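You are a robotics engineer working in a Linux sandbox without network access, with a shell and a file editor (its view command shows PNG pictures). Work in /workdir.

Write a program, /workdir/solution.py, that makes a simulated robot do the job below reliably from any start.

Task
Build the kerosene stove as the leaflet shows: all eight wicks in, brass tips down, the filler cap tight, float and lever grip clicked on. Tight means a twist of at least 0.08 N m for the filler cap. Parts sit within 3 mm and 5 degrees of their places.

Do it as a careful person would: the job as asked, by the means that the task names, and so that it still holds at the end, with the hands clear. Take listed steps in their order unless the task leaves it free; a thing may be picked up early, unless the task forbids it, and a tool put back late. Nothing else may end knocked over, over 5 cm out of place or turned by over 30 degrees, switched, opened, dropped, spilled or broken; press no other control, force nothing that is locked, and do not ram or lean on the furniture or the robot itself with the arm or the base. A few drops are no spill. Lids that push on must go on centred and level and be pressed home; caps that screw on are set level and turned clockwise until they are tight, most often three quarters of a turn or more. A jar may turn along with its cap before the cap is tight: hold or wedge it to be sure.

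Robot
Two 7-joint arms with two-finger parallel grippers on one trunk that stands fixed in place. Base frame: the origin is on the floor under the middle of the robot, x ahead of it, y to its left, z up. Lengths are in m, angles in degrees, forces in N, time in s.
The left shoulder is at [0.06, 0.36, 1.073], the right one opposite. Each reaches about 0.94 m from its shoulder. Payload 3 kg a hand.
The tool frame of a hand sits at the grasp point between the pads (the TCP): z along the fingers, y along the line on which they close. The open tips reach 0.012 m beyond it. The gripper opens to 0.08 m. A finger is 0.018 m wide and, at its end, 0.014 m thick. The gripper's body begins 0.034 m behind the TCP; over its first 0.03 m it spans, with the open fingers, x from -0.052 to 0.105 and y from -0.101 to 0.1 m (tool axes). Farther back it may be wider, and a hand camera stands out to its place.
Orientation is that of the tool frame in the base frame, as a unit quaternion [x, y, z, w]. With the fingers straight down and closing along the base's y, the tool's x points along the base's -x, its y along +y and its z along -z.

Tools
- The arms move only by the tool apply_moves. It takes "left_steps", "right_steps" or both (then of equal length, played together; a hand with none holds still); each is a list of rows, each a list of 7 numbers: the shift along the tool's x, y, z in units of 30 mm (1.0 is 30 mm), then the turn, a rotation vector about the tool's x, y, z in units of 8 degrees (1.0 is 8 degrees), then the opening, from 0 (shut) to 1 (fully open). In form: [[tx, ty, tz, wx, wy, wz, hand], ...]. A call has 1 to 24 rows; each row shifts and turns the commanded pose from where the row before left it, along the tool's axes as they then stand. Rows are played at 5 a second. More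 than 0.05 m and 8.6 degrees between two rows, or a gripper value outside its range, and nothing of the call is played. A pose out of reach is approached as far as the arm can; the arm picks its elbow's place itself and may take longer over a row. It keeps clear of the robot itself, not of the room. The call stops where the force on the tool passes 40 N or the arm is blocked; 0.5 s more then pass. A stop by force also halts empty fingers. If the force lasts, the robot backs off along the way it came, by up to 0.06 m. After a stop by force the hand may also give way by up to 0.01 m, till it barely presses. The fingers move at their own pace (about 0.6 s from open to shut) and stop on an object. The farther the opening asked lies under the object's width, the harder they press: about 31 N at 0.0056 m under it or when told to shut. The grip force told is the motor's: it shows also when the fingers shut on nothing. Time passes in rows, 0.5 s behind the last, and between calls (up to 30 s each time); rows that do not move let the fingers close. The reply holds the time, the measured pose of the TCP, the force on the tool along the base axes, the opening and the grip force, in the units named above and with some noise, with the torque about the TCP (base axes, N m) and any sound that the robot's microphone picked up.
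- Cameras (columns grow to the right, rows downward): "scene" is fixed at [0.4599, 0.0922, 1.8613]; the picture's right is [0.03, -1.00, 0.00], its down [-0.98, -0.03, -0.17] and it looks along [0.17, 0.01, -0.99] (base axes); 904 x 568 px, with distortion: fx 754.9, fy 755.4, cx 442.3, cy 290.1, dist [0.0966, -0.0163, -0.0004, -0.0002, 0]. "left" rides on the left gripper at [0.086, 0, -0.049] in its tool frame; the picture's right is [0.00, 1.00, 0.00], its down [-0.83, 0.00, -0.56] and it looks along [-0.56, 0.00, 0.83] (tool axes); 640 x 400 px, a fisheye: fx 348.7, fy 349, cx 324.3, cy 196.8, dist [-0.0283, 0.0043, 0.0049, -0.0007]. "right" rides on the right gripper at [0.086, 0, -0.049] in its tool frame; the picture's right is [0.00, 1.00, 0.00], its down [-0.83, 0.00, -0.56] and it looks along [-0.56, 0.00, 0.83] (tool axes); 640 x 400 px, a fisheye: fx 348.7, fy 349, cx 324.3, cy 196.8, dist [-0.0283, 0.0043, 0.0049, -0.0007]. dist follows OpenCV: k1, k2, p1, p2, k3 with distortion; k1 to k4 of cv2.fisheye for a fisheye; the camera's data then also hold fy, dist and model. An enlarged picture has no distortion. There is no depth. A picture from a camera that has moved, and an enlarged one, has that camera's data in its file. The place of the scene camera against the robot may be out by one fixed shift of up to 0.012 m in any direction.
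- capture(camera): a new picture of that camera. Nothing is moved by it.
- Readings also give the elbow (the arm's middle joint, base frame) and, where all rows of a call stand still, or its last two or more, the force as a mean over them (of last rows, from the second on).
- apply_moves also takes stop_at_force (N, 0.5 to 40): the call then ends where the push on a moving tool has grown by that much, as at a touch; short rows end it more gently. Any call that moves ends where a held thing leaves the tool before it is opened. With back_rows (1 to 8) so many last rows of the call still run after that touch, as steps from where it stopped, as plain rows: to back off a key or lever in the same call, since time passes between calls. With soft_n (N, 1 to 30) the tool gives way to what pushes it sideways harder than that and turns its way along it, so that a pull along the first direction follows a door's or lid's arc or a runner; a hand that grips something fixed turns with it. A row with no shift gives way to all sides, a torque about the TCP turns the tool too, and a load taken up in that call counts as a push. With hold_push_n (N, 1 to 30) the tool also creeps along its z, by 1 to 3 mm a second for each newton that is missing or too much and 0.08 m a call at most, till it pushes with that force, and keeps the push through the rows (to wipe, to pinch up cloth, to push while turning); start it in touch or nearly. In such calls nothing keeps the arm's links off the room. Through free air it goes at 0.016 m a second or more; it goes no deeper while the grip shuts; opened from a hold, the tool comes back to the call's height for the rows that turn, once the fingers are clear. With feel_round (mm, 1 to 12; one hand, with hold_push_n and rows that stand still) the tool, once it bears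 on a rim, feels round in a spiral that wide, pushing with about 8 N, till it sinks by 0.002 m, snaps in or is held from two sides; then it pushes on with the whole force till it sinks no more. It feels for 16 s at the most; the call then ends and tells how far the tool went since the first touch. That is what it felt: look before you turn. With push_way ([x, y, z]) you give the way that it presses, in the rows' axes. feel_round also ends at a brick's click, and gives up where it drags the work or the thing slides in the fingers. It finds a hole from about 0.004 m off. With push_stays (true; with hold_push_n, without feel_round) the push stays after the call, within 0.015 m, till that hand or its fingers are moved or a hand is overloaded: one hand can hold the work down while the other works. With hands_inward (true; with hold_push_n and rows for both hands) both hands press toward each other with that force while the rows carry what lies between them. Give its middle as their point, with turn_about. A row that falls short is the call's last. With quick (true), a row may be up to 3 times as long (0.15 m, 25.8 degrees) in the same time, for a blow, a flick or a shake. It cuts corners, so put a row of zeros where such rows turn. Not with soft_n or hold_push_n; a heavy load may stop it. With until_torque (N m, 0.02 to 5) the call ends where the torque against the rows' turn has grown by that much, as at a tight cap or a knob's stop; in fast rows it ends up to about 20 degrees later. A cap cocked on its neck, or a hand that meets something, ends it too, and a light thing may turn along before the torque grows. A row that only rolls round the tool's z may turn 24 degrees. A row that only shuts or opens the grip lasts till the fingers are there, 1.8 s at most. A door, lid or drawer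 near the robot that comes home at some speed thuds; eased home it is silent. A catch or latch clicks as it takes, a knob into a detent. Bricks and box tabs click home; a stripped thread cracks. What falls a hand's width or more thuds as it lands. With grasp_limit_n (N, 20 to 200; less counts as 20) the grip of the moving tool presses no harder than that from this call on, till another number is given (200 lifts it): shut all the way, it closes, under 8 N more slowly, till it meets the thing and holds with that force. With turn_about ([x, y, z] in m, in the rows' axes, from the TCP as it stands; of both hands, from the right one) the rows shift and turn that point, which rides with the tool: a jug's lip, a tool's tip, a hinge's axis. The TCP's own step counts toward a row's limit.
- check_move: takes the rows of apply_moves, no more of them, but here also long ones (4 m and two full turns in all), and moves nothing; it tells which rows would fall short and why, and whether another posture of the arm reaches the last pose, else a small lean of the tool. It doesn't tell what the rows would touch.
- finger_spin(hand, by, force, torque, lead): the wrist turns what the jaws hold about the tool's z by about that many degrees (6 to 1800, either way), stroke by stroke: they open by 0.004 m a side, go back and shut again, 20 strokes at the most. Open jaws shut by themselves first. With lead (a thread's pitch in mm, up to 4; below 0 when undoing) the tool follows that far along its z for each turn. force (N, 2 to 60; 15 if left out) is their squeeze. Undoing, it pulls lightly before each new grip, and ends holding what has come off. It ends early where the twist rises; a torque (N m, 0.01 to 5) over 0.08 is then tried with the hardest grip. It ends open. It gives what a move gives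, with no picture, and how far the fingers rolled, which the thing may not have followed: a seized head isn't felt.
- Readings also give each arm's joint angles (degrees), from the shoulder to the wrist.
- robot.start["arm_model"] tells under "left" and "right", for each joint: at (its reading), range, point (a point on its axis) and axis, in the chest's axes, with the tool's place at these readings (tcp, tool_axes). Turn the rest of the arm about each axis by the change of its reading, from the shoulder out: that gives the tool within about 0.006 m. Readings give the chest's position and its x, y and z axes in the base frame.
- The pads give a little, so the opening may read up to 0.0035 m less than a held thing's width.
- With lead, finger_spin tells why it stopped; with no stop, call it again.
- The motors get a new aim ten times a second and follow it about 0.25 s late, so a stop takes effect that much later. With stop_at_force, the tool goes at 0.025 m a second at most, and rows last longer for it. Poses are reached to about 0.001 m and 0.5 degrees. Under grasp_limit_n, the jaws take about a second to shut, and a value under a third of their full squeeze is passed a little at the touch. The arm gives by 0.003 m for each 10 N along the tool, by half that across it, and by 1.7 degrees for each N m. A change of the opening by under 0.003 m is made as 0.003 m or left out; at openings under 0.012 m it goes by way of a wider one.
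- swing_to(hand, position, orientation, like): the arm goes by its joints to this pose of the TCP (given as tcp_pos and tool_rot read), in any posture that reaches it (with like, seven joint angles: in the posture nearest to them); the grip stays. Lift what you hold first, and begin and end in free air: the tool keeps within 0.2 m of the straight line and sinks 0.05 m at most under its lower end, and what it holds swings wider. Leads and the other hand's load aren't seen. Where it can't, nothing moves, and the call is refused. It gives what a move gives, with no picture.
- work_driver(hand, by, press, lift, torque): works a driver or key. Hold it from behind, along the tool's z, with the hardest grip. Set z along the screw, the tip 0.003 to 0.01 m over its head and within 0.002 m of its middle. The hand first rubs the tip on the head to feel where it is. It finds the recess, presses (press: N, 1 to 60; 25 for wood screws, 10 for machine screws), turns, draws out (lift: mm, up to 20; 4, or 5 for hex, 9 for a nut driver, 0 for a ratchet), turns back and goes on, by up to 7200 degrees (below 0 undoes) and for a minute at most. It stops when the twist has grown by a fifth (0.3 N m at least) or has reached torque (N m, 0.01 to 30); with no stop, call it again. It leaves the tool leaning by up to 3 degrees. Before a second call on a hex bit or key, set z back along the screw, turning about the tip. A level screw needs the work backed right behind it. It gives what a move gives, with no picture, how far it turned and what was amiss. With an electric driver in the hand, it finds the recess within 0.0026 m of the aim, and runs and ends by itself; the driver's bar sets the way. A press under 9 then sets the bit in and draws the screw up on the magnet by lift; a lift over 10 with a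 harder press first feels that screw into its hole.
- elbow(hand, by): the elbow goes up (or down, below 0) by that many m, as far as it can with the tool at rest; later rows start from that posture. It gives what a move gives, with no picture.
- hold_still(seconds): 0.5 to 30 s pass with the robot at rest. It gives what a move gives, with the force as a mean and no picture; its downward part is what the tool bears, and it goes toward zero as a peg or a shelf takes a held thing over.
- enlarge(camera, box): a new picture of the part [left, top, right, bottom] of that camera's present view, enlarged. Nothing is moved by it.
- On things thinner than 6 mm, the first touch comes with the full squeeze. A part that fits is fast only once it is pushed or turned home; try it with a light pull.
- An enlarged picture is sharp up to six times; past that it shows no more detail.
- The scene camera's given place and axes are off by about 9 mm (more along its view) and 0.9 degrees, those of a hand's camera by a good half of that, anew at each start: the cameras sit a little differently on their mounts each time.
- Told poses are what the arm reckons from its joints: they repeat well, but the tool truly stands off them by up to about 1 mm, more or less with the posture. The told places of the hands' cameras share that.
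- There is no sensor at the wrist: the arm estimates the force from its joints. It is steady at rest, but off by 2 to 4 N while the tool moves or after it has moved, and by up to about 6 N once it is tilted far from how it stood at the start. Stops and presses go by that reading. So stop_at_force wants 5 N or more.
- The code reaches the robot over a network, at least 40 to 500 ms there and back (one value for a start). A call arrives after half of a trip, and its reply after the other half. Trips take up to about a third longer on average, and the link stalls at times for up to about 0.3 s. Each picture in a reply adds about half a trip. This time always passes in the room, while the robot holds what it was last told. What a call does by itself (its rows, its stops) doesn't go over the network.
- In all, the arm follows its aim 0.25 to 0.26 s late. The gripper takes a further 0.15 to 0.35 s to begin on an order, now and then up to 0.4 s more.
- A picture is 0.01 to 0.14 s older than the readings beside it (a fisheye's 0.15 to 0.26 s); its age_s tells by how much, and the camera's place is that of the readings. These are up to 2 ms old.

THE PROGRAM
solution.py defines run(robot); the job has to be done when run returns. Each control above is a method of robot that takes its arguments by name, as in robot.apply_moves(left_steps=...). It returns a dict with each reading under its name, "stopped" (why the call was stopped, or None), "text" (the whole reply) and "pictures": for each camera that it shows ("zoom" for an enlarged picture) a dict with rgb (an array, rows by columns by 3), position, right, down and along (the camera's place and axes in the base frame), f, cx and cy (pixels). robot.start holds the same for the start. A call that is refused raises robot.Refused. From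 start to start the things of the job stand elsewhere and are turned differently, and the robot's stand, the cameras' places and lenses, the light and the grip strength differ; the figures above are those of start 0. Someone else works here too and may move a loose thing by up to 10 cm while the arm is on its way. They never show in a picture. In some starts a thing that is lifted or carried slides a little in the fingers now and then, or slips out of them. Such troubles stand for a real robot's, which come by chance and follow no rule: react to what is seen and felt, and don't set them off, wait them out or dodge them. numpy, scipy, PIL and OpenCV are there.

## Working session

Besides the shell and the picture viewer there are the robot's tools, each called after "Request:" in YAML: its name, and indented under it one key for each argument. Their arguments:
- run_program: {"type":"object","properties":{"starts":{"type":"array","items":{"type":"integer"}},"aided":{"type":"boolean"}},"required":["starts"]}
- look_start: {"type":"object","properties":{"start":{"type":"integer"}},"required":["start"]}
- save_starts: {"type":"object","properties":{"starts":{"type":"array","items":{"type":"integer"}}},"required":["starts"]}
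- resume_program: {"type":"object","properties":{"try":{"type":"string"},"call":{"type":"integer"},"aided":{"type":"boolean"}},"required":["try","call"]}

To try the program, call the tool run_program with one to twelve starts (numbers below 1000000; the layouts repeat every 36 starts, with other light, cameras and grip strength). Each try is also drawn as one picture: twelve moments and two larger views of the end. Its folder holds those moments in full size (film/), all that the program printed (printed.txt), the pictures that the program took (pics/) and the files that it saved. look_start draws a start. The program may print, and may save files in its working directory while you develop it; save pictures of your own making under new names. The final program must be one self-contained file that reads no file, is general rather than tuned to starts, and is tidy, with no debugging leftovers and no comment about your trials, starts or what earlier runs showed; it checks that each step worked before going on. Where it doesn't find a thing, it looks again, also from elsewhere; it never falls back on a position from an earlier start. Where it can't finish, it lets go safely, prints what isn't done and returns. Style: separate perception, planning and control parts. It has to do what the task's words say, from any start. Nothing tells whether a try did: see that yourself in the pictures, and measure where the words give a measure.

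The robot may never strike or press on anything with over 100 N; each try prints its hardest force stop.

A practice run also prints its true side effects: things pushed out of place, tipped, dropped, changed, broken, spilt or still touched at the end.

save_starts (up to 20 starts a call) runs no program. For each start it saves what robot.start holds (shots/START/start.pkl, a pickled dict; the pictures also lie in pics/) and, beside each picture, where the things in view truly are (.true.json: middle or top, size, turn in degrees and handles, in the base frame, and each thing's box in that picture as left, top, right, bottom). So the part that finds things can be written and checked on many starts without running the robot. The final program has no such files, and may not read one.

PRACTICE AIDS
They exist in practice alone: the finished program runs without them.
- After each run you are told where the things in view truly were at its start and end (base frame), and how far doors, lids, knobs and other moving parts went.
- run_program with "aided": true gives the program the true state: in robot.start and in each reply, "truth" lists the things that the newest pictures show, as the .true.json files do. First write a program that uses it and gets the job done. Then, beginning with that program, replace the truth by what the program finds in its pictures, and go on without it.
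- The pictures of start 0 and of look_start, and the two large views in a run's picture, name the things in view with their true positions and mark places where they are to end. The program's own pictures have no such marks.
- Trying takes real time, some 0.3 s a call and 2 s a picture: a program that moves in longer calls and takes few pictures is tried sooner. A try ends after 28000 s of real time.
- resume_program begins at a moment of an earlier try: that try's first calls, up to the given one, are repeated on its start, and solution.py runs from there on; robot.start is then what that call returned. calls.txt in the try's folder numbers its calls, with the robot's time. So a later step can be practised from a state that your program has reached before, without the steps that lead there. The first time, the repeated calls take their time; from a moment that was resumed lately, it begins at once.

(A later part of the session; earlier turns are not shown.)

```bash
cd /workdir && cat src/y_job.py
```

```text
class Fitter:
    """Takes, carries, sets down, presses and screws."""

    def __init__(self, scene, planner, mover, lookout):
        self.scene, self.planner, self.mover, self.lookout = scene, planner, mover, lookout

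    def above(self, arm, goal, gap=0.018):
        """The pose over a goal in which the fingers and their load are clear of all beneath."""
        points = np.vstack([fingers(arm.width).skin(6 * MM), arm.cargo()])
        return self.planner.hover(goal, points, self.scene.pillars(arm.load), gap)

    def lower(self, arm, goal, force=12):
        """Goes straight down to a goal in stages, each of which mends the last one's error; False at a touch."""
        height = arm.pose[2, 3] - goal[2, 3]
        stages = [rise for rise in (height - 4 * MM, height - 14 * MM, 5 * MM) if rise >= 5 * MM]
        return all(arm.glide(raised(goal, rise), SLOW, stop_at_force=force) for rise in (*sorted(stages)[::-1], 0))

    def rise(self, arm, pose):
        """Goes straight up to the height of a pose."""
        if not arm.glide(raised(arm.pose, max(pose[2, 3] - arm.pose[2, 3], 0)), 1.5 * SLOW):
            raise Setback(f"the {arm.hand} arm was stopped: {arm.stopped}")

    def descend(self, arm, goal, part):
        """Brings the empty fingers down beside a part."""
        start = arm.pose
        if not self.lower(arm, goal):
            self.planner.shunned.append((arm, goal))
            self.rise(arm, start)
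            raise Setback(f"the hand met something on its way down to the {part.name}")

    def take(self, move):
        """Checks from above where a part lies, grips it and lifts it."""
        arm, part = move.arm, move.part
        opening = thickness(part, move.grasp, part.kind.play[0])
        self.mover.travel(arm, over(move.pick, opening, part), move.pick, opening)
        self.descend(arm, self.lookout.confirm(arm, part) @ move.pick, part)
        arm.set_jaws(0)
        if not arm.holds(part, move.grasp):
            arm.set_jaws(opening)
            self.planner.shunned.append((arm, move.pick))
            raise Setback(f"the fingers did not close on the {part.name}")
        arm.load, arm.grasp, arm.swung = part, move.grasp, False
        for each in self.mover.arms:
            each.clicked = False
        self.rise(arm, self.above(arm, arm.pose))

    def bring(self, move):
        """Takes the held part to over its target; gives the pose of the tool that sets it there."""
        arm, part, goal = move.arm, move.part, move.target @ move.arm.grasp
        for _ in range(4):
            self.mover.travel(arm, self.above(arm, goal, 0.014), goal)
            if move.final:
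                self.lookout.confirm_tank(arm, self.scene.seat(part))
            self.lookout.check_load(arm)
            targets = seatings(part, self.scene.seat(part))[0] if move.final else move.target[None]
            swing = np.linalg.norm((targets @ arm.grasp - goal)[:, :3, :3], axis=(1, 2))
            costs = 10 * swing + np.abs(targets - move.target)[:, 2, 3] / (4 * MM)
            option = self.planner.placing(arm, part, arm.grasp, targets, costs, room=0.3 * MM)
            if option is None:
                raise Setback(f"the {part.name} cannot be set down as it is held")
            strayed, goal = np.abs((option.pose - goal)[:3] * [0.03, 0.03, 0.03, 1]).max(), option.pose
            if strayed < 3 * MM:
                return goal
        raise Setback(f"the {part.name} does not keep still in the fingers")

    def set_down(self, move):
        """Brings the held part down on its target, and aims anew if it meets something on the way."""
        arm, part = move.arm, move.part
        for _ in range(3):
            goal = self.bring(move)
            start = arm.pose
            if self.lower(arm, goal) or np.linalg.norm((arm.pose - goal)[:3, 3]) < 3 * MM:
                return
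            self.rise(arm, start)
        raise Setback(f"the {part.name} meets something on its way down")

    def let_go(self, arm):
        """Opens the fingers a little and takes them up off the part."""
        part, arm.load = arm.load, None
        arm.set_jaws(thickness(part, arm.grasp, part.kind.play[1]))
        self.rise(arm, over(arm.pose, arm.width, part))

    def put_back(self, move):
        """Sets the held part down where it was taken from."""
        arm = move.arm
        goal = raised(move.source @ arm.grasp, 1 * MM)
        self.rise(arm, self.above(arm, arm.pose))
        self.mover.travel(arm, self.above(arm, goal))
        self.abandon(arm, arm.pose[2, 3] - goal[2, 3])

    def abandon(self, arm, depth=0.3):
        """Sets the held part on whatever is beneath it; how it then lies has to be seen anew."""
        part = arm.load
        self.lower(arm, raised(arm.pose, -depth), force=10)
        self.let_go(arm)
        part.lose()

    def press(self, arm, depth, force):
        """Presses down step by step till there is a click, the force is reached or the hand has sunk by `depth`."""
        arm.settle()
        aim, lowest, before = arm.pose, arm.pose[2, 3] - depth, arm.force
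        for _ in range(15):
            push = arm.force - before
            if arm.clicked or push[2] > force or arm.pose[2, 3] < lowest:
                break
            step = np.array([*(0.2 * MM * push[:2] * (push[2] > 6)), -2.5 * MM])
            if not arm.follow(frame(position=np.outer((0.5, 1), step)) @ aim, aim):
                return
            aim = frame(position=step) @ aim
        DBG("pressed", (arm.pose[2, 3] - lowest - depth) / MM, arm.force - before, arm.clicked)
        arm.follow(paced(straight(aim, arm.pose), SLOW), aim)

    def poke(self, part, force):
        """Presses a part home with the shut fingertips; gives the arm."""
        top = carry(part.pose, part.shape.height * UP)
        depth = max(top[2] - carry(self.scene.seat(part), part.shape.height * UP)[2], 0)
        option = self.planner.poke(part, top - depth * UP)
        if option is None:
            raise Setback(f"no finger gets at the {part.name}")
        arm, touch = option.arm, raised(option.pose, depth)
        self.mover.travel(arm, raised(touch, 0.02), option.pose, opening=0)
        self.lower(arm, raised(touch, 3 * MM))
        self.press(arm, depth + (8 if part.kind.fixing else 3) * MM, force)
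        self.rise(arm, raised(touch, 0.03))
        arm.set_jaws(0.05)
        return arm

    def strokes(self, part, count, squeeze):
        """Turns a cap clockwise so many times; gives the arm, the degrees turned and the twists felt."""
        option, arc = self.planner.stroke(part)
        if option is None:
            raise Setback(f"no hand can turn the {part.name}")
        arm, start, kind, twists = option.arm, option.pose, part.kind, []
        opening = (kind.width + kind.play[1]) * MM
        way = about(self.scene.seat(part)[:3, 3], turn("z", -np.linspace(0, arc, 16))) @ start
        self.mover.travel(arm, over(start, opening, part), way[-1], opening)
        self.descend(arm, start, part)
        for _ in range(count):
            arm.glide(start)
            arm.set_jaws(0, grasp_limit_n=squeeze)
            if not arm.holds(part, inverse(part.pose) @ start):
                arm.set_jaws(opening, grasp_limit_n=FULL_SQUEEZE)
                raise Setback(f"the fingers did not close on the {part.name}")
            for k in range(0, 15, 3):
                arm.follow(way[k + 1:k + 4], way[k])
                twists.append(arm.torque[2])
            arm.set_jaws(opening, grasp_limit_n=FULL_SQUEEZE)
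        self.rise(arm, over(arm.pose, opening, part))
        return arm, count * arc, twists

    def screw(self, part):
        """Screws a cap down its thread and on, till the pads slip on it; harder if the twist is then still low."""
        turned, twists, squeezes = 0, [], list(CAP_SQUEEZES)
        while turned < 2.5 * THREAD_DEGREES:
            arm, degrees, felt = self.strokes(part, 3, squeezes[0])
            turned, twists = turned + degrees, twists + felt
            offset, leaning = self.lookout.check_seat(arm, part, THREAD_LENGTH + 6 * MM)
            risen = np.mean(felt[-10:]) - np.mean(twists[:30])
            DBG("strokes", turned, offset / MM, leaning, risen, np.array(felt).reshape(-1, 5).mean(1))
            if leaning > 5 or offset[2] > THREAD_LENGTH + 2.5 * MM:
                part.placed = False
                raise Setback(f"the {part.name} is cocked on its neck")
            if turned > THREAD_DEGREES + 45 and offset[2] < 1.2 * MM:
                squeezes.pop(0)
                if risen > TIGHT or not squeezes:
                    return
        raise Setback(f"the {part.name} does not get tight")

    def shove(self, move):
        """Pushes a part along the mat with a fingertip."""
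        arm, part = move.arm, move.part
        self.mover.travel(arm, over(move.start, move.width, part), move.start, move.width)
        self.lookout.confirm(arm, part)
        self.descend(arm, move.start, part)
        arm.glide(frame(position=move.move + PUSH_GAP * unit(move.move)) @ move.start, 4 * MM, stop_at_force=10)
        pushed = (arm.pose - move.start)[:3, 3] * [1, 1, 0] - PUSH_GAP * unit(move.move)
        arm.glide(frame(position=-2 * MM * unit(move.move)) @ arm.pose, SLOW)
        self.rise(arm, over(arm.pose, move.width, part))
        part.pose = frame(position=pushed) @ part.pose


def over(goal, width, part):
    """The pose over a goal in which the fingertips are above a part."""
    top = carry(part.pose, part.shape.skin())[:, 2].max()
    return raised(goal, max(top + 0.018 - carry(goal, fingers(width).skin())[:, 2].min(), 0.01))


class Job:
    """Fits the parts in the leaflet's order, and takes stock whenever a step goes wrong."""

    def __init__(self, robot):
        self.arms, self.troubles = [Arm(robot, hand) for hand in HANDS], (Setback, robot.Refused)
        self.scene = Scene()
        self.planner = Planner(self.scene, self.arms)
        self.mover = Mover(self.arms, self.planner)
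        self.lookout = Lookout(self.scene, self.planner, self.mover)
        self.fitter = Fitter(self.scene, self.planner, self.mover, self.lookout)
        self.has_bearings = self.has_stock = False

    def next_move(self):
        """A move for one of the parts of the leaflet's first unfinished step."""
        due = [part for part in self.scene.parts if not part.fitted]
        due = [part for part in due if part.kind.step == due[0].kind.step]
        for part in due:
            move = self.planner.next_move(part)
            DBG("move", part, move)
            if move:
                return move
        raise Setback(f"there is no way to take the {due[0].name} to its place")

    def advance(self, move):
        """Carries out a move and checks what came of it; a part that cannot be set down is put back."""
        arm, part = move.arm, move.part
        if isinstance(move, Shove):
            self.fitter.shove(move)
            return self.lookout.find_again(part)
        try:
            self.fitter.take(move)
            self.fitter.set_down(move)
        except (Setback, Replan):
            if arm.load:
                self.has_stock = False
                self.fitter.put_back(move)
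            raise
        height = part.pose[2, 3] - self.scene.seat(part)[2, 3]
        if move.final and part.kind.fixing == "click":
            self.fitter.press(arm, height + 3 * MM, 24)
        part.placed = part.delivered = move.final
        self.fitter.let_go(arm)
        if move.final:
            self.finish(arm, part, height + 0.012)
        else:
            self.lookout.find_again(part)

    def finish(self, arm, part, highest):
        """Makes sure that a part which was let go over its seat is home and fast; else it has to be taken anew."""
        fixing = part.kind.fixing
        for pokes_left in (2, 1, 0):
            offset, leaning = self.lookout.check_seat(arm, part, highest)
            straight_on = np.hypot(*offset[:2]) < 3.3 * MM and leaning < 4.5
            DBG("done", part.name, offset / MM, leaning, arm.clicked)
            if fixing == "click":
                part.fitted = any(each.clicked for each in self.arms)
            elif fixing == "screw" and straight_on:
                self.fitter.screw(part)
                part.fitted = True
            else:
                part.fitted = straight_on and abs(offset[2]) < 2 * MM
            if part.fitted:
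                return
            if not (pokes_left and straight_on and (fixing or part.shape is WICK)):
                break
            arm = self.fitter.poke(part, 32 if fixing else 12)
        part.placed = False
        raise Setback(f"the {part.name} does not go home" if straight_on else f"the {part.name} sits askew")

    def step(self):
        """Does the next thing that the job needs."""
        unsure = [part for part in self.scene.parts if part.placed and not part.fitted]
        if not self.has_bearings:
            self.lookout.get_bearings()
            self.has_bearings = True
        elif not self.has_stock:
            self.lookout.take_stock()
            self.has_stock = True
        elif unsure:
            part = unsure[0]
            arm = self.lookout.face(part, part.middle)
            if arm is None:
                raise Setback(f"no camera gets a view of the {part.name}")
            self.finish(arm, part, max(part.kind.drops) * MM + 0.012)
        else:
            self.advance(self.next_move())

    def withdraw(self):
        """Sets down anything held and takes the hands straight up out of the work."""
        for arm in 2 * self.arms:
            with suppress(*self.troubles):
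                if arm.load:
                    self.fitter.abandon(arm)
                if self.has_bearings and arm.pose[2, 3] < self.scene.floor + 0.22:
                    arm.glide(raised(arm.pose, self.scene.floor + 0.23 - arm.pose[2, 3]), SLOW, stop_at_force=15)

    def missing(self):
        return [part.name for part in self.scene.parts if not part.fitted]

    def build(self):
        """Works till all parts are fitted or it gets no further, then takes the hands away and says how it went."""
        patience, fewest = PATIENCE, len(self.missing())
        while self.missing() and patience > 0:
            try:
                self.step()
            except Replan as reason:
                print(f"Planning anew: {reason}")
            except self.troubles as reason:
                print(f"Taking stock: {reason}")
                patience, self.has_stock = patience - 2, False
                self.withdraw()
            patience -= 1
            if len(self.missing()) < fewest:
                patience, fewest = PATIENCE, len(self.missing())
        for arm in self.arms:
            with suppress(*self.troubles):
                self.mover.rest(arm)
        print("Not done: " + ", ".join(self.missing()) if self.missing() else "The stove is built.")


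def run(robot):
    Job(robot).build()
```

```bash
cd /workdir && cat src/h_lookout.py src/g_control.py
```

```text
class Lookout:
    """Takes the cameras to where they see what is wanted, and keeps the scene up to date."""

    def __init__(self, scene, planner, mover):
        self.scene, self.planner, self.mover, self.arms = scene, planner, mover, mover.arms

    def go_and_see(self, target, distance, angle, arms=None, unlike=(), ignored=()):
        """Brings a camera to bear on the target; gives its arm, or None if no hand gets there."""
        for _ in range(3):
            option = self.planner.viewpoint(target, distance, angle, arms, unlike, ignored)
            if option is None:
                break
            try:
                self.mover.travel(option.arm, option.pose)
                return option.arm
            except Replan:
                continue
        return None

    def find_tank(self):
        """Looks down on the table from one place after another till the tank shows."""
        for arm, y in zip(self.arms[::-1] * 2, (-0.05, 0.05, -0.3, 0.3)):
            self.mover.travel(arm, shift(0.47, y, 1.18) @ hand_down(180, 14))
            for middle in green_rings(arm.look(carry(arm.pose @ arm.lens, 0.45 * UP), 0.4)):
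                view = arm.look(middle, 0.15)
                pose = view and find_tank(view)
                if pose is not None:
                    return pose
        raise Setback("the tank is not to be seen")

    def calibrate(self, arm):
        """Finds out how an arm's camera sits, from the fingers and from the tank; gives the tank's pose."""
        arm.mount = np.eye(4)
        arm.set_jaws(FULL_WIDTH)
        centre, views, sightings, tcp = self.scene.tank.pose[:3, 3], [], [], None
        for angle in (35, 35, 5, 25, 40, 15):
            if self.go_and_see(centre + 0.1 * UP, 0.25, angle, [arm], [unit(centre + 0.1 * UP - v.eye) for v in views]):
                view = arm.look(centre + 0.06 * UP, 0.125)
                pose = fit_tank(view, self.scene.tank.pose)
                if score([view], TANK, pose) > 0.4:
                    views.append(view)
                    sightings.append(pose)
                if tcp is None:
                    tcp = find_tcp(arm.look(arm.pose[:3, 3], 0.07))
            if len(views) >= 3:
                mount, tank, miss = calibrate(arm.lens, views, sightings, tcp)
                DBG("calibrated", arm.hand, mount, tank, miss, tcp)
                if miss < 1.5 * MM:
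                    arm.mount = mount
                    return tank
        raise Setback(f"the {arm.hand} camera gives no steady view of the tank")

    def get_bearings(self):
        """Finds the tank, and makes both arms and their cameras agree on where it is."""
        scene = self.scene
        scene.tank.pose, scene.unseen = None, min(arm.pose[2, 3] for arm in self.arms) - 0.06
        scene.tank.pose = self.find_tank()
        scene.unseen = scene.floor + TALLEST
        scene.tank.pose = self.calibrate(self.arms[1])
        offset = (scene.tank.pose - self.calibrate(self.arms[0]))[:3, 3]
        if np.linalg.norm(offset) > 4 * MM:
            raise Setback("the arms disagree on where the tank is")
        self.arms[0].offset += offset

    def survey(self, angle):
        """Views of the whole mat from above."""
        views, centre = [], self.scene.tank.pose[:3, 3] + [-0.07, 0, 0]
        for y in (0.12, 0.36, -0.12, -0.36):
            arm = self.go_and_see(centre + [0, y, 0], 0.44, angle, [self.arms[int(y < 0)]], ignored=self.scene.things())
            if arm:
                views += [arm.look(centre + [0, aim, 0], 0.23) for aim in (y - 0.24, y, y + 0.24) if abs(aim) < 0.4]
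        return [view for view in views if view]

    def face(self, part, point, angle=30, unlike=()):
        """Brings a camera near a part that is about a point; gives its arm, or None."""
        return self.go_and_see(point, 0.16 + 1.6 * part.shape.size, angle, unlike=unlike, ignored=[part])

    def close_views(self, part, point):
        """Views of a thing from near by and from different sides."""
        views = []
        for angle in (42, 42, 30) if part.kind.cues else (30, 30):
            arm = self.face(part, point, angle, [unit(point - view.eye) for view in views])
            view = arm and arm.look(point, 1.1 * part.shape.size + 0.016)
            if view:
                views.append(view)
        return views

    def inspect(self, part, point):
        """Finds how a small part or a wick lies that has its mark near a point; False if it is not there."""
        scene, views = self.scene, self.close_views(part, point)
        DBG("views", part.name, [v.index for v in views])
        if part.shape is WICK:
            tips = [point, *scene.spots(views, part)[:2]]
            return scene.choose(views, part, [p for tip in tips for p in wick_poses(views, tip, scene.floor, 2)], 0.45)
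        return scene.choose(views, part, any_poses(views, part.shape, point, scene.floor, scene.bodies(part), 6), 0.5)

    def find_again(self, part):
        """Looks how a part has come to lie that was set down or pushed."""
        if part.kind.cues:
            found = self.inspect(part, part.mark)
        else:
            views = self.close_views(part, part.middle)
            found = self.scene.choose(views, part, [part.pose], 0.45) or self.scene.find(views, part)
        if not found:
            raise Setback(f"the {part.name} is not where it was left")

    def take_stock(self):
        """Finds all that is loose on the table, as far as it is not where it was."""
        scene, views = self.scene, []
        scene.presume_placed()
        loose = [part for part in scene.parts if not scene.over_seat(part)]
        loose.sort(key=lambda part: (part.small, len(part.kind.cues), -part.shape.radius))
        large = [scene.mat, scene.rack, *(part for part in loose if not part.kind.cues)]
        for angle in (0, 25):
            scene.unseen = scene.floor + TALLEST
            views += self.survey(angle)
            if scene.score(views, scene.tank, scene.tank.pose) < 0.5 and not scene.find_tank_again(views):
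                missing = [scene.tank.name]
                continue
            for thing in (scene.rack, *loose):
                DBG("  stock", thing.name, thing.pose is not None and scene.score(views, thing, thing.pose))
                if thing.pose is not None and scene.score(views, thing, thing.pose) < 0.42:
                    thing.lose()
            if scene.rack.pose is not None:
                scene.rack.pose = scene.fit(views, scene.rack, scene.rack.pose)
            for thing in (scene.mat, scene.rack, *loose):
                if thing.pose is None and not thing.small:
                    scene.find(views, thing)
            if all(thing.pose is not None for thing in large):
                scene.unseen = None
                for part in loose:
                    if part.pose is None and (part.small or angle or part.last_seen is not None):
                        any(self.inspect(part, spot) for spot in scene.spots(views, part))
            missing = [thing.name for thing in (scene.mat, scene.rack, *loose) if thing.pose is None]
            if not missing:
                return
        for part in loose:
            if part.pose is None and part.delivered:
                part.last_seen = scene.seat(part)[:3, 3]
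        raise Setback("not to be seen: " + ", ".join(missing))

    def confirm(self, arm, part):
        """Checks from over a part that it still lies as it did; gives the small move that it has made."""
        view = arm.look(part.middle, 1.15 * part.shape.size + 0.008)
        pose, value = self.scene.follow([view], part, 5) if view else (None, 0)
        DBG("confirm", part, pose, value)
        if value < 0.4:
            part.lose()
            self.planner.shunned.append((arm, arm.pose))
            raise Setback(f"the {part.name} is no longer where it was")
        moved, before, part.pose = pose @ inverse(part.pose), part.middle, pose
        if np.linalg.norm(part.middle - before) > 2.5 * MM:
            raise Replan(f"the {part.name} has shifted")
        return moved

    def confirm_tank(self, arm, seat):
        """Checks from over a seat where the tank is; where loose parts hide it, the resting hand checks."""
        scene = self.scene
        aims = (seat[:3, 3] + scene.tank.middle) / 2, seat[:3, 3], scene.tank.middle + 0.06 * UP
        view = next(filter(None, (arm.look(aim, 0.11) for aim in aims)), None)
        if view and scene.shows_tank(view):
            pose, value = scene.follow([view], scene.tank, 8)
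            DBG("tank", scene.tank, pose, value)
            if value > 0.35:
                return scene.move_tank(pose)
        elif self.from_rest(arm):
            return
        self.planner.shunned.append((arm, arm.pose))
        raise Setback("the tank is no longer where it was")

    def from_rest(self, arm):
        """The view of the tank from the hand that rests while this arm works; None if it doesn't show the tank."""
        view = self.arms[arm is self.arms[0]].look(self.scene.tank.middle + 0.02 * UP, 0.13)
        if view:
            view.hidden_by += [(fingers(arm.width), arm.pose), (PALM, arm.pose), (WRIST, arm.pose)]
        return view if view and self.scene.register(view) else None

    def both_views(self, arm, point, radius):
        """Views of a point near the tank from the working hand and from the resting one."""
        own, wide = arm.look(point, radius), self.from_rest(arm)
        near = wide and self.arms[arm is self.arms[0]].look(point, radius)
        if near:
            near.pose, near.hidden_by = frame(near.pose[:3, :3], wide.eye), wide.hidden_by
        return [view for view in (own, near) if view]

    def check_load(self, arm):
        """Measures how the held part sits in the fingers."""
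        part = arm.load
        views = self.both_views(arm, part.middle, 1.1 * part.shape.size + 0.008)
        pose, value = self.scene.in_hand(views, part, arm.pose)
        DBG("held", part, pose, value, len(views))
        if value < 0.35:
            arm.swung = True
            raise Setback(f"the {part.name} is not in the fingers as it should be")
        part.pose, arm.grasp = pose, inverse(pose) @ arm.pose

    def check_seat(self, arm, part, highest):
        """Measures where a part rests on its seat, if in doubt from more sides; gives its offset and its lean."""
        seat = self.scene.seat(part)
        self.confirm_tank(arm, seat)
        seat = self.scene.seat(part)
        middle = carry(seat, part.shape.middle)
        views = self.both_views(arm, middle + highest / 2 * UP, 1.1 * part.shape.size + highest / 2)
        pose, value = self.scene.on_seat(views, part, highest)
        DBG("seat", part, pose, value, len(views))
        if value < 0.45:
            pose, value = self.scene.on_seat(self.close_views(part, carry(seat, part.shape.height * UP)), part, highest)
            DBG("seat", part, pose, value, "again")
        if value < 0.35:
            part.lose()
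            part.last_seen = None
            raise Setback(f"the {part.name} is not on its seat")
        part.pose = pose
        return part.middle - middle, lean(pose)


# ======================================================================================
# Control
# ======================================================================================

CAP_SQUEEZES = (26, 34, 34)                 # N; so low that the pads slip on the tight cap before the tank turns
FULL_SQUEEZE = 200
TIGHT = 0.13                                # N m: the twist asked for, and a margin for the reading's noise
STRAY = 0.1                                 # how far someone may have moved a loose part
PATIENCE = 30                               # steps in a row that fit no part; a setback counts as three


class Setback(Exception):
    """A step did not work; the job takes stock and tries again."""


class Replan(Exception):
    """A plan turned out not to fit; the job makes another."""


class Arm:
    """One arm with its gripper and camera, and its latest readings."""

    def __init__(self, robot, hand):
        self.robot, self.hand = robot, hand
        self.offset, self.mount = np.zeros(3), np.eye(4)
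        self.load = self.grasp = None
        self.clicked = self.swung = False
        self.read(robot.start)
        chest = frame(np.array(robot.start["chest axes"]).T, robot.start["chest position"])
        self.kinematics = Kinematics(robot.start["arm_model"][hand], chest, self.pose)
        self.fisheye = robot.start["pictures"][hand]
        self.lens = inverse(self.pose) @ camera_pose(self.fisheye)
        self.opening = self.width

    def read(self, reply):
        """Takes over the readings in a reply, and checks the hold on the load by them."""
        def value(name):
            return np.array(reply[f"{self.hand}_{name}"], float)
        self.pose = frame(Rotation.from_quat(value("tool_rot")).as_matrix(), value("tcp_pos") + self.offset)
        self.joints, self.width = value("joint angles"), float(value("gripper_width"))
        self.force, self.torque = value("wrist_force"), value("torque")
        self.fell_short = any("out of reach" in key for key in reply)
        self.stopped = reply["stopped"] or self.fell_short and "out of reach"
        self.clicked |= any(sound in str(reply.get("heard")) for sound in ("snap", "click"))
        self.settled = False
        if self.load:
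            self.load.pose = self.pose @ inverse(self.grasp)
            self.check_hold()

    def rows(self, poses, start=None):
        poses = np.array([self.pose if start is None else start, *poses])
        steps = untwist(inverse(poses[:-1]) @ poses[1:]) / np.repeat([0.03, np.radians(8)], 3)
        return [[*map(float, step), float(np.clip(self.opening / FULL_WIDTH, 0, 1))] for step in steps]

    def can_follow(self, poses):
        reply = self.robot.check_move(**{self.hand + "_steps": self.rows(poses[::-(len(poses) // 24 + 1)][::-1])})
        return not any("fall short" in key for key in reply)

    def follow(self, poses, start=None, **options):
        """Moves the tool through the poses; False if it was stopped on the way."""
        rows = self.rows(poses, start)
        for first in range(0, len(rows), 24):
            self.read(self.robot.apply_moves(**{self.hand + "_steps": rows[first:first + 24]}, **options))
            if self.stopped:
                return False
        return True

    def glide(self, goal, pace=STEADY, **options):
        return self.follow(paced(straight(self.pose, goal), pace), **options)

    def swing(self, pose, joints):
        self.read(self.robot.swing_to(hand=self.hand, position=pose[:3, 3].tolist(), like=joints.tolist(),
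                                      orientation=Rotation.from_matrix(pose[:3, :3]).as_quat().tolist()))

    def set_jaws(self, opening, **options):
        self.opening = opening
        self.follow([self.pose], **options)

    def holds(self, part, grasp):
        """Whether the opening is what it is with that part held so."""
        return -3.5 * MM < self.width - thickness(part, grasp) < 2.5 * MM

    def check_hold(self):
        """Tells whether the load is still between the pads as it was."""
        part = self.load
        if "left the tool" in str(self.stopped) or self.width < 1 * MM and not self.holds(part, self.grasp):
            self.load = None
            part.lose()
            raise Setback(f"the {part.name} has slipped out of the fingers")
        if not (self.swung or self.holds(part, self.grasp)):
            self.swung = True
            raise Setback(f"the {part.name} has turned in the fingers")

    def cargo(self):
        """Points all over the load in the tool frame, and wherever it may be if it has swung in the fingers."""
        points = carry(inverse(self.grasp), self.load.shape.skin(6 * MM)) if self.load else np.zeros((0, 3))
        if self.swung:
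            nod, roll = grid(*[np.arange(-90, 91, 22.5)] * 2)
            points = np.vstack([points, *carry(turn("y", nod) @ turn("x", roll), points[::29])])
        return points

    def settle(self):
        if not self.settled:
            self.read(self.robot.hold_still(seconds=0.5))
            self.settled = True

    def look(self, target, radius):
        """A view of the ball of that radius about the target, or None if it lies outside the camera's picture."""
        self.settle()
        local = carry(inverse(self.pose @ self.lens @ self.mount), target)
        off_axis, (rows, columns) = np.arctan2(np.hypot(*local[:2]), local[2]), self.fisheye["rgb"].shape[:2]
        bent = off_axis * (1 + np.dot(self.fisheye["dist"], off_axis ** np.arange(2, 10, 2)))
        middle = np.array([self.fisheye["cx"], self.fisheye["cy"]]) + self.fisheye["f"] * bent * unit(local[:2])
        half = self.fisheye["f"] * np.arctan(radius / np.linalg.norm(local))
        box = np.clip([middle - half, middle + half], 0, [columns, rows]).round().astype(int)
        if off_axis > 1.3 or np.any(box[1] - box[0] < max(0.7 * half, 12)):
            return None
        picture = self.robot.enlarge(camera=self.hand, box=box.ravel().tolist())["pictures"]["zoom"]
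        return View(picture, self.pose, self.lens, self.mount, self.width)


class Mover:
    """Takes the arms from place to place, one at a time, while the other rests out of the way."""

    def __init__(self, arms, planner):
        self.arms, self.planner = arms, planner

    def rest(self, arm):
        """Takes an arm to its resting place and unwinds its joints there."""
        goal = rest_pose(arm.hand)
        arrived = np.linalg.norm((arm.pose - goal)[:3, 3]) < 0.02 \
            or self.drive(arm, self.planner.route(arm, goal, STRAY) or self.planner.route(arm, goal))
        if not arrived:
            arm.glide(raised(arm.pose, max(goal[2, 3] - arm.pose[2, 3], 0)))
        joints = arm.kinematics.solve(goal[None])[0][0]
        if not arrived or np.abs(arm.joints - joints).max() > 30:
            arm.swing(goal, joints)
        if not arm.load and arm.opening < FULL_WIDTH:
            arm.set_jaws(FULL_WIDTH)

    def travel(self, arm, goal, onward=None, opening=None):
        """Takes an arm to the goal, in a posture from which it also reaches the pose `onward`."""
        for other in self.arms:
            if other is not arm:
                self.rest(other)
        beyond = [] if onward is None else [straight(goal, onward)]
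        for _ in range(2):
            if opening is not None:
                arm.set_jaws(opening)
            for stray in (STRAY, 0):
                route = self.planner.route(arm, goal, stray)
                if route and arm.can_follow(np.vstack([paced(way, FAST) for way in (*route, *beyond) if way])):
                    if self.drive(arm, route):
                        return
                    break
            self.rest(arm)
        self.planner.shunned.append((arm, goal if onward is None else onward))
        raise Replan(f"the {arm.hand} arm cannot get there")

    def drive(self, arm, route):
        """Follows a route; False if the joints run out on the way."""
        if route is None:
            raise Setback(f"the {arm.hand} arm has no free way")
        for way, pace, guard in zip(route, (STEADY, FAST, STEADY), ({}, {}, {"stop_at_force": 15} if arm.load else {})):
            ends = way(np.array([0.0, 1.0])) if way else None
            if way and np.abs(ends[1] - ends[0]).max() > 1 * MM and not arm.follow(paced(way, pace), ends[0], **guard):
                if arm.fell_short:
                    return False
                raise Setback(f"the {arm.hand} arm was stopped: {arm.stopped}")
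        return True
```

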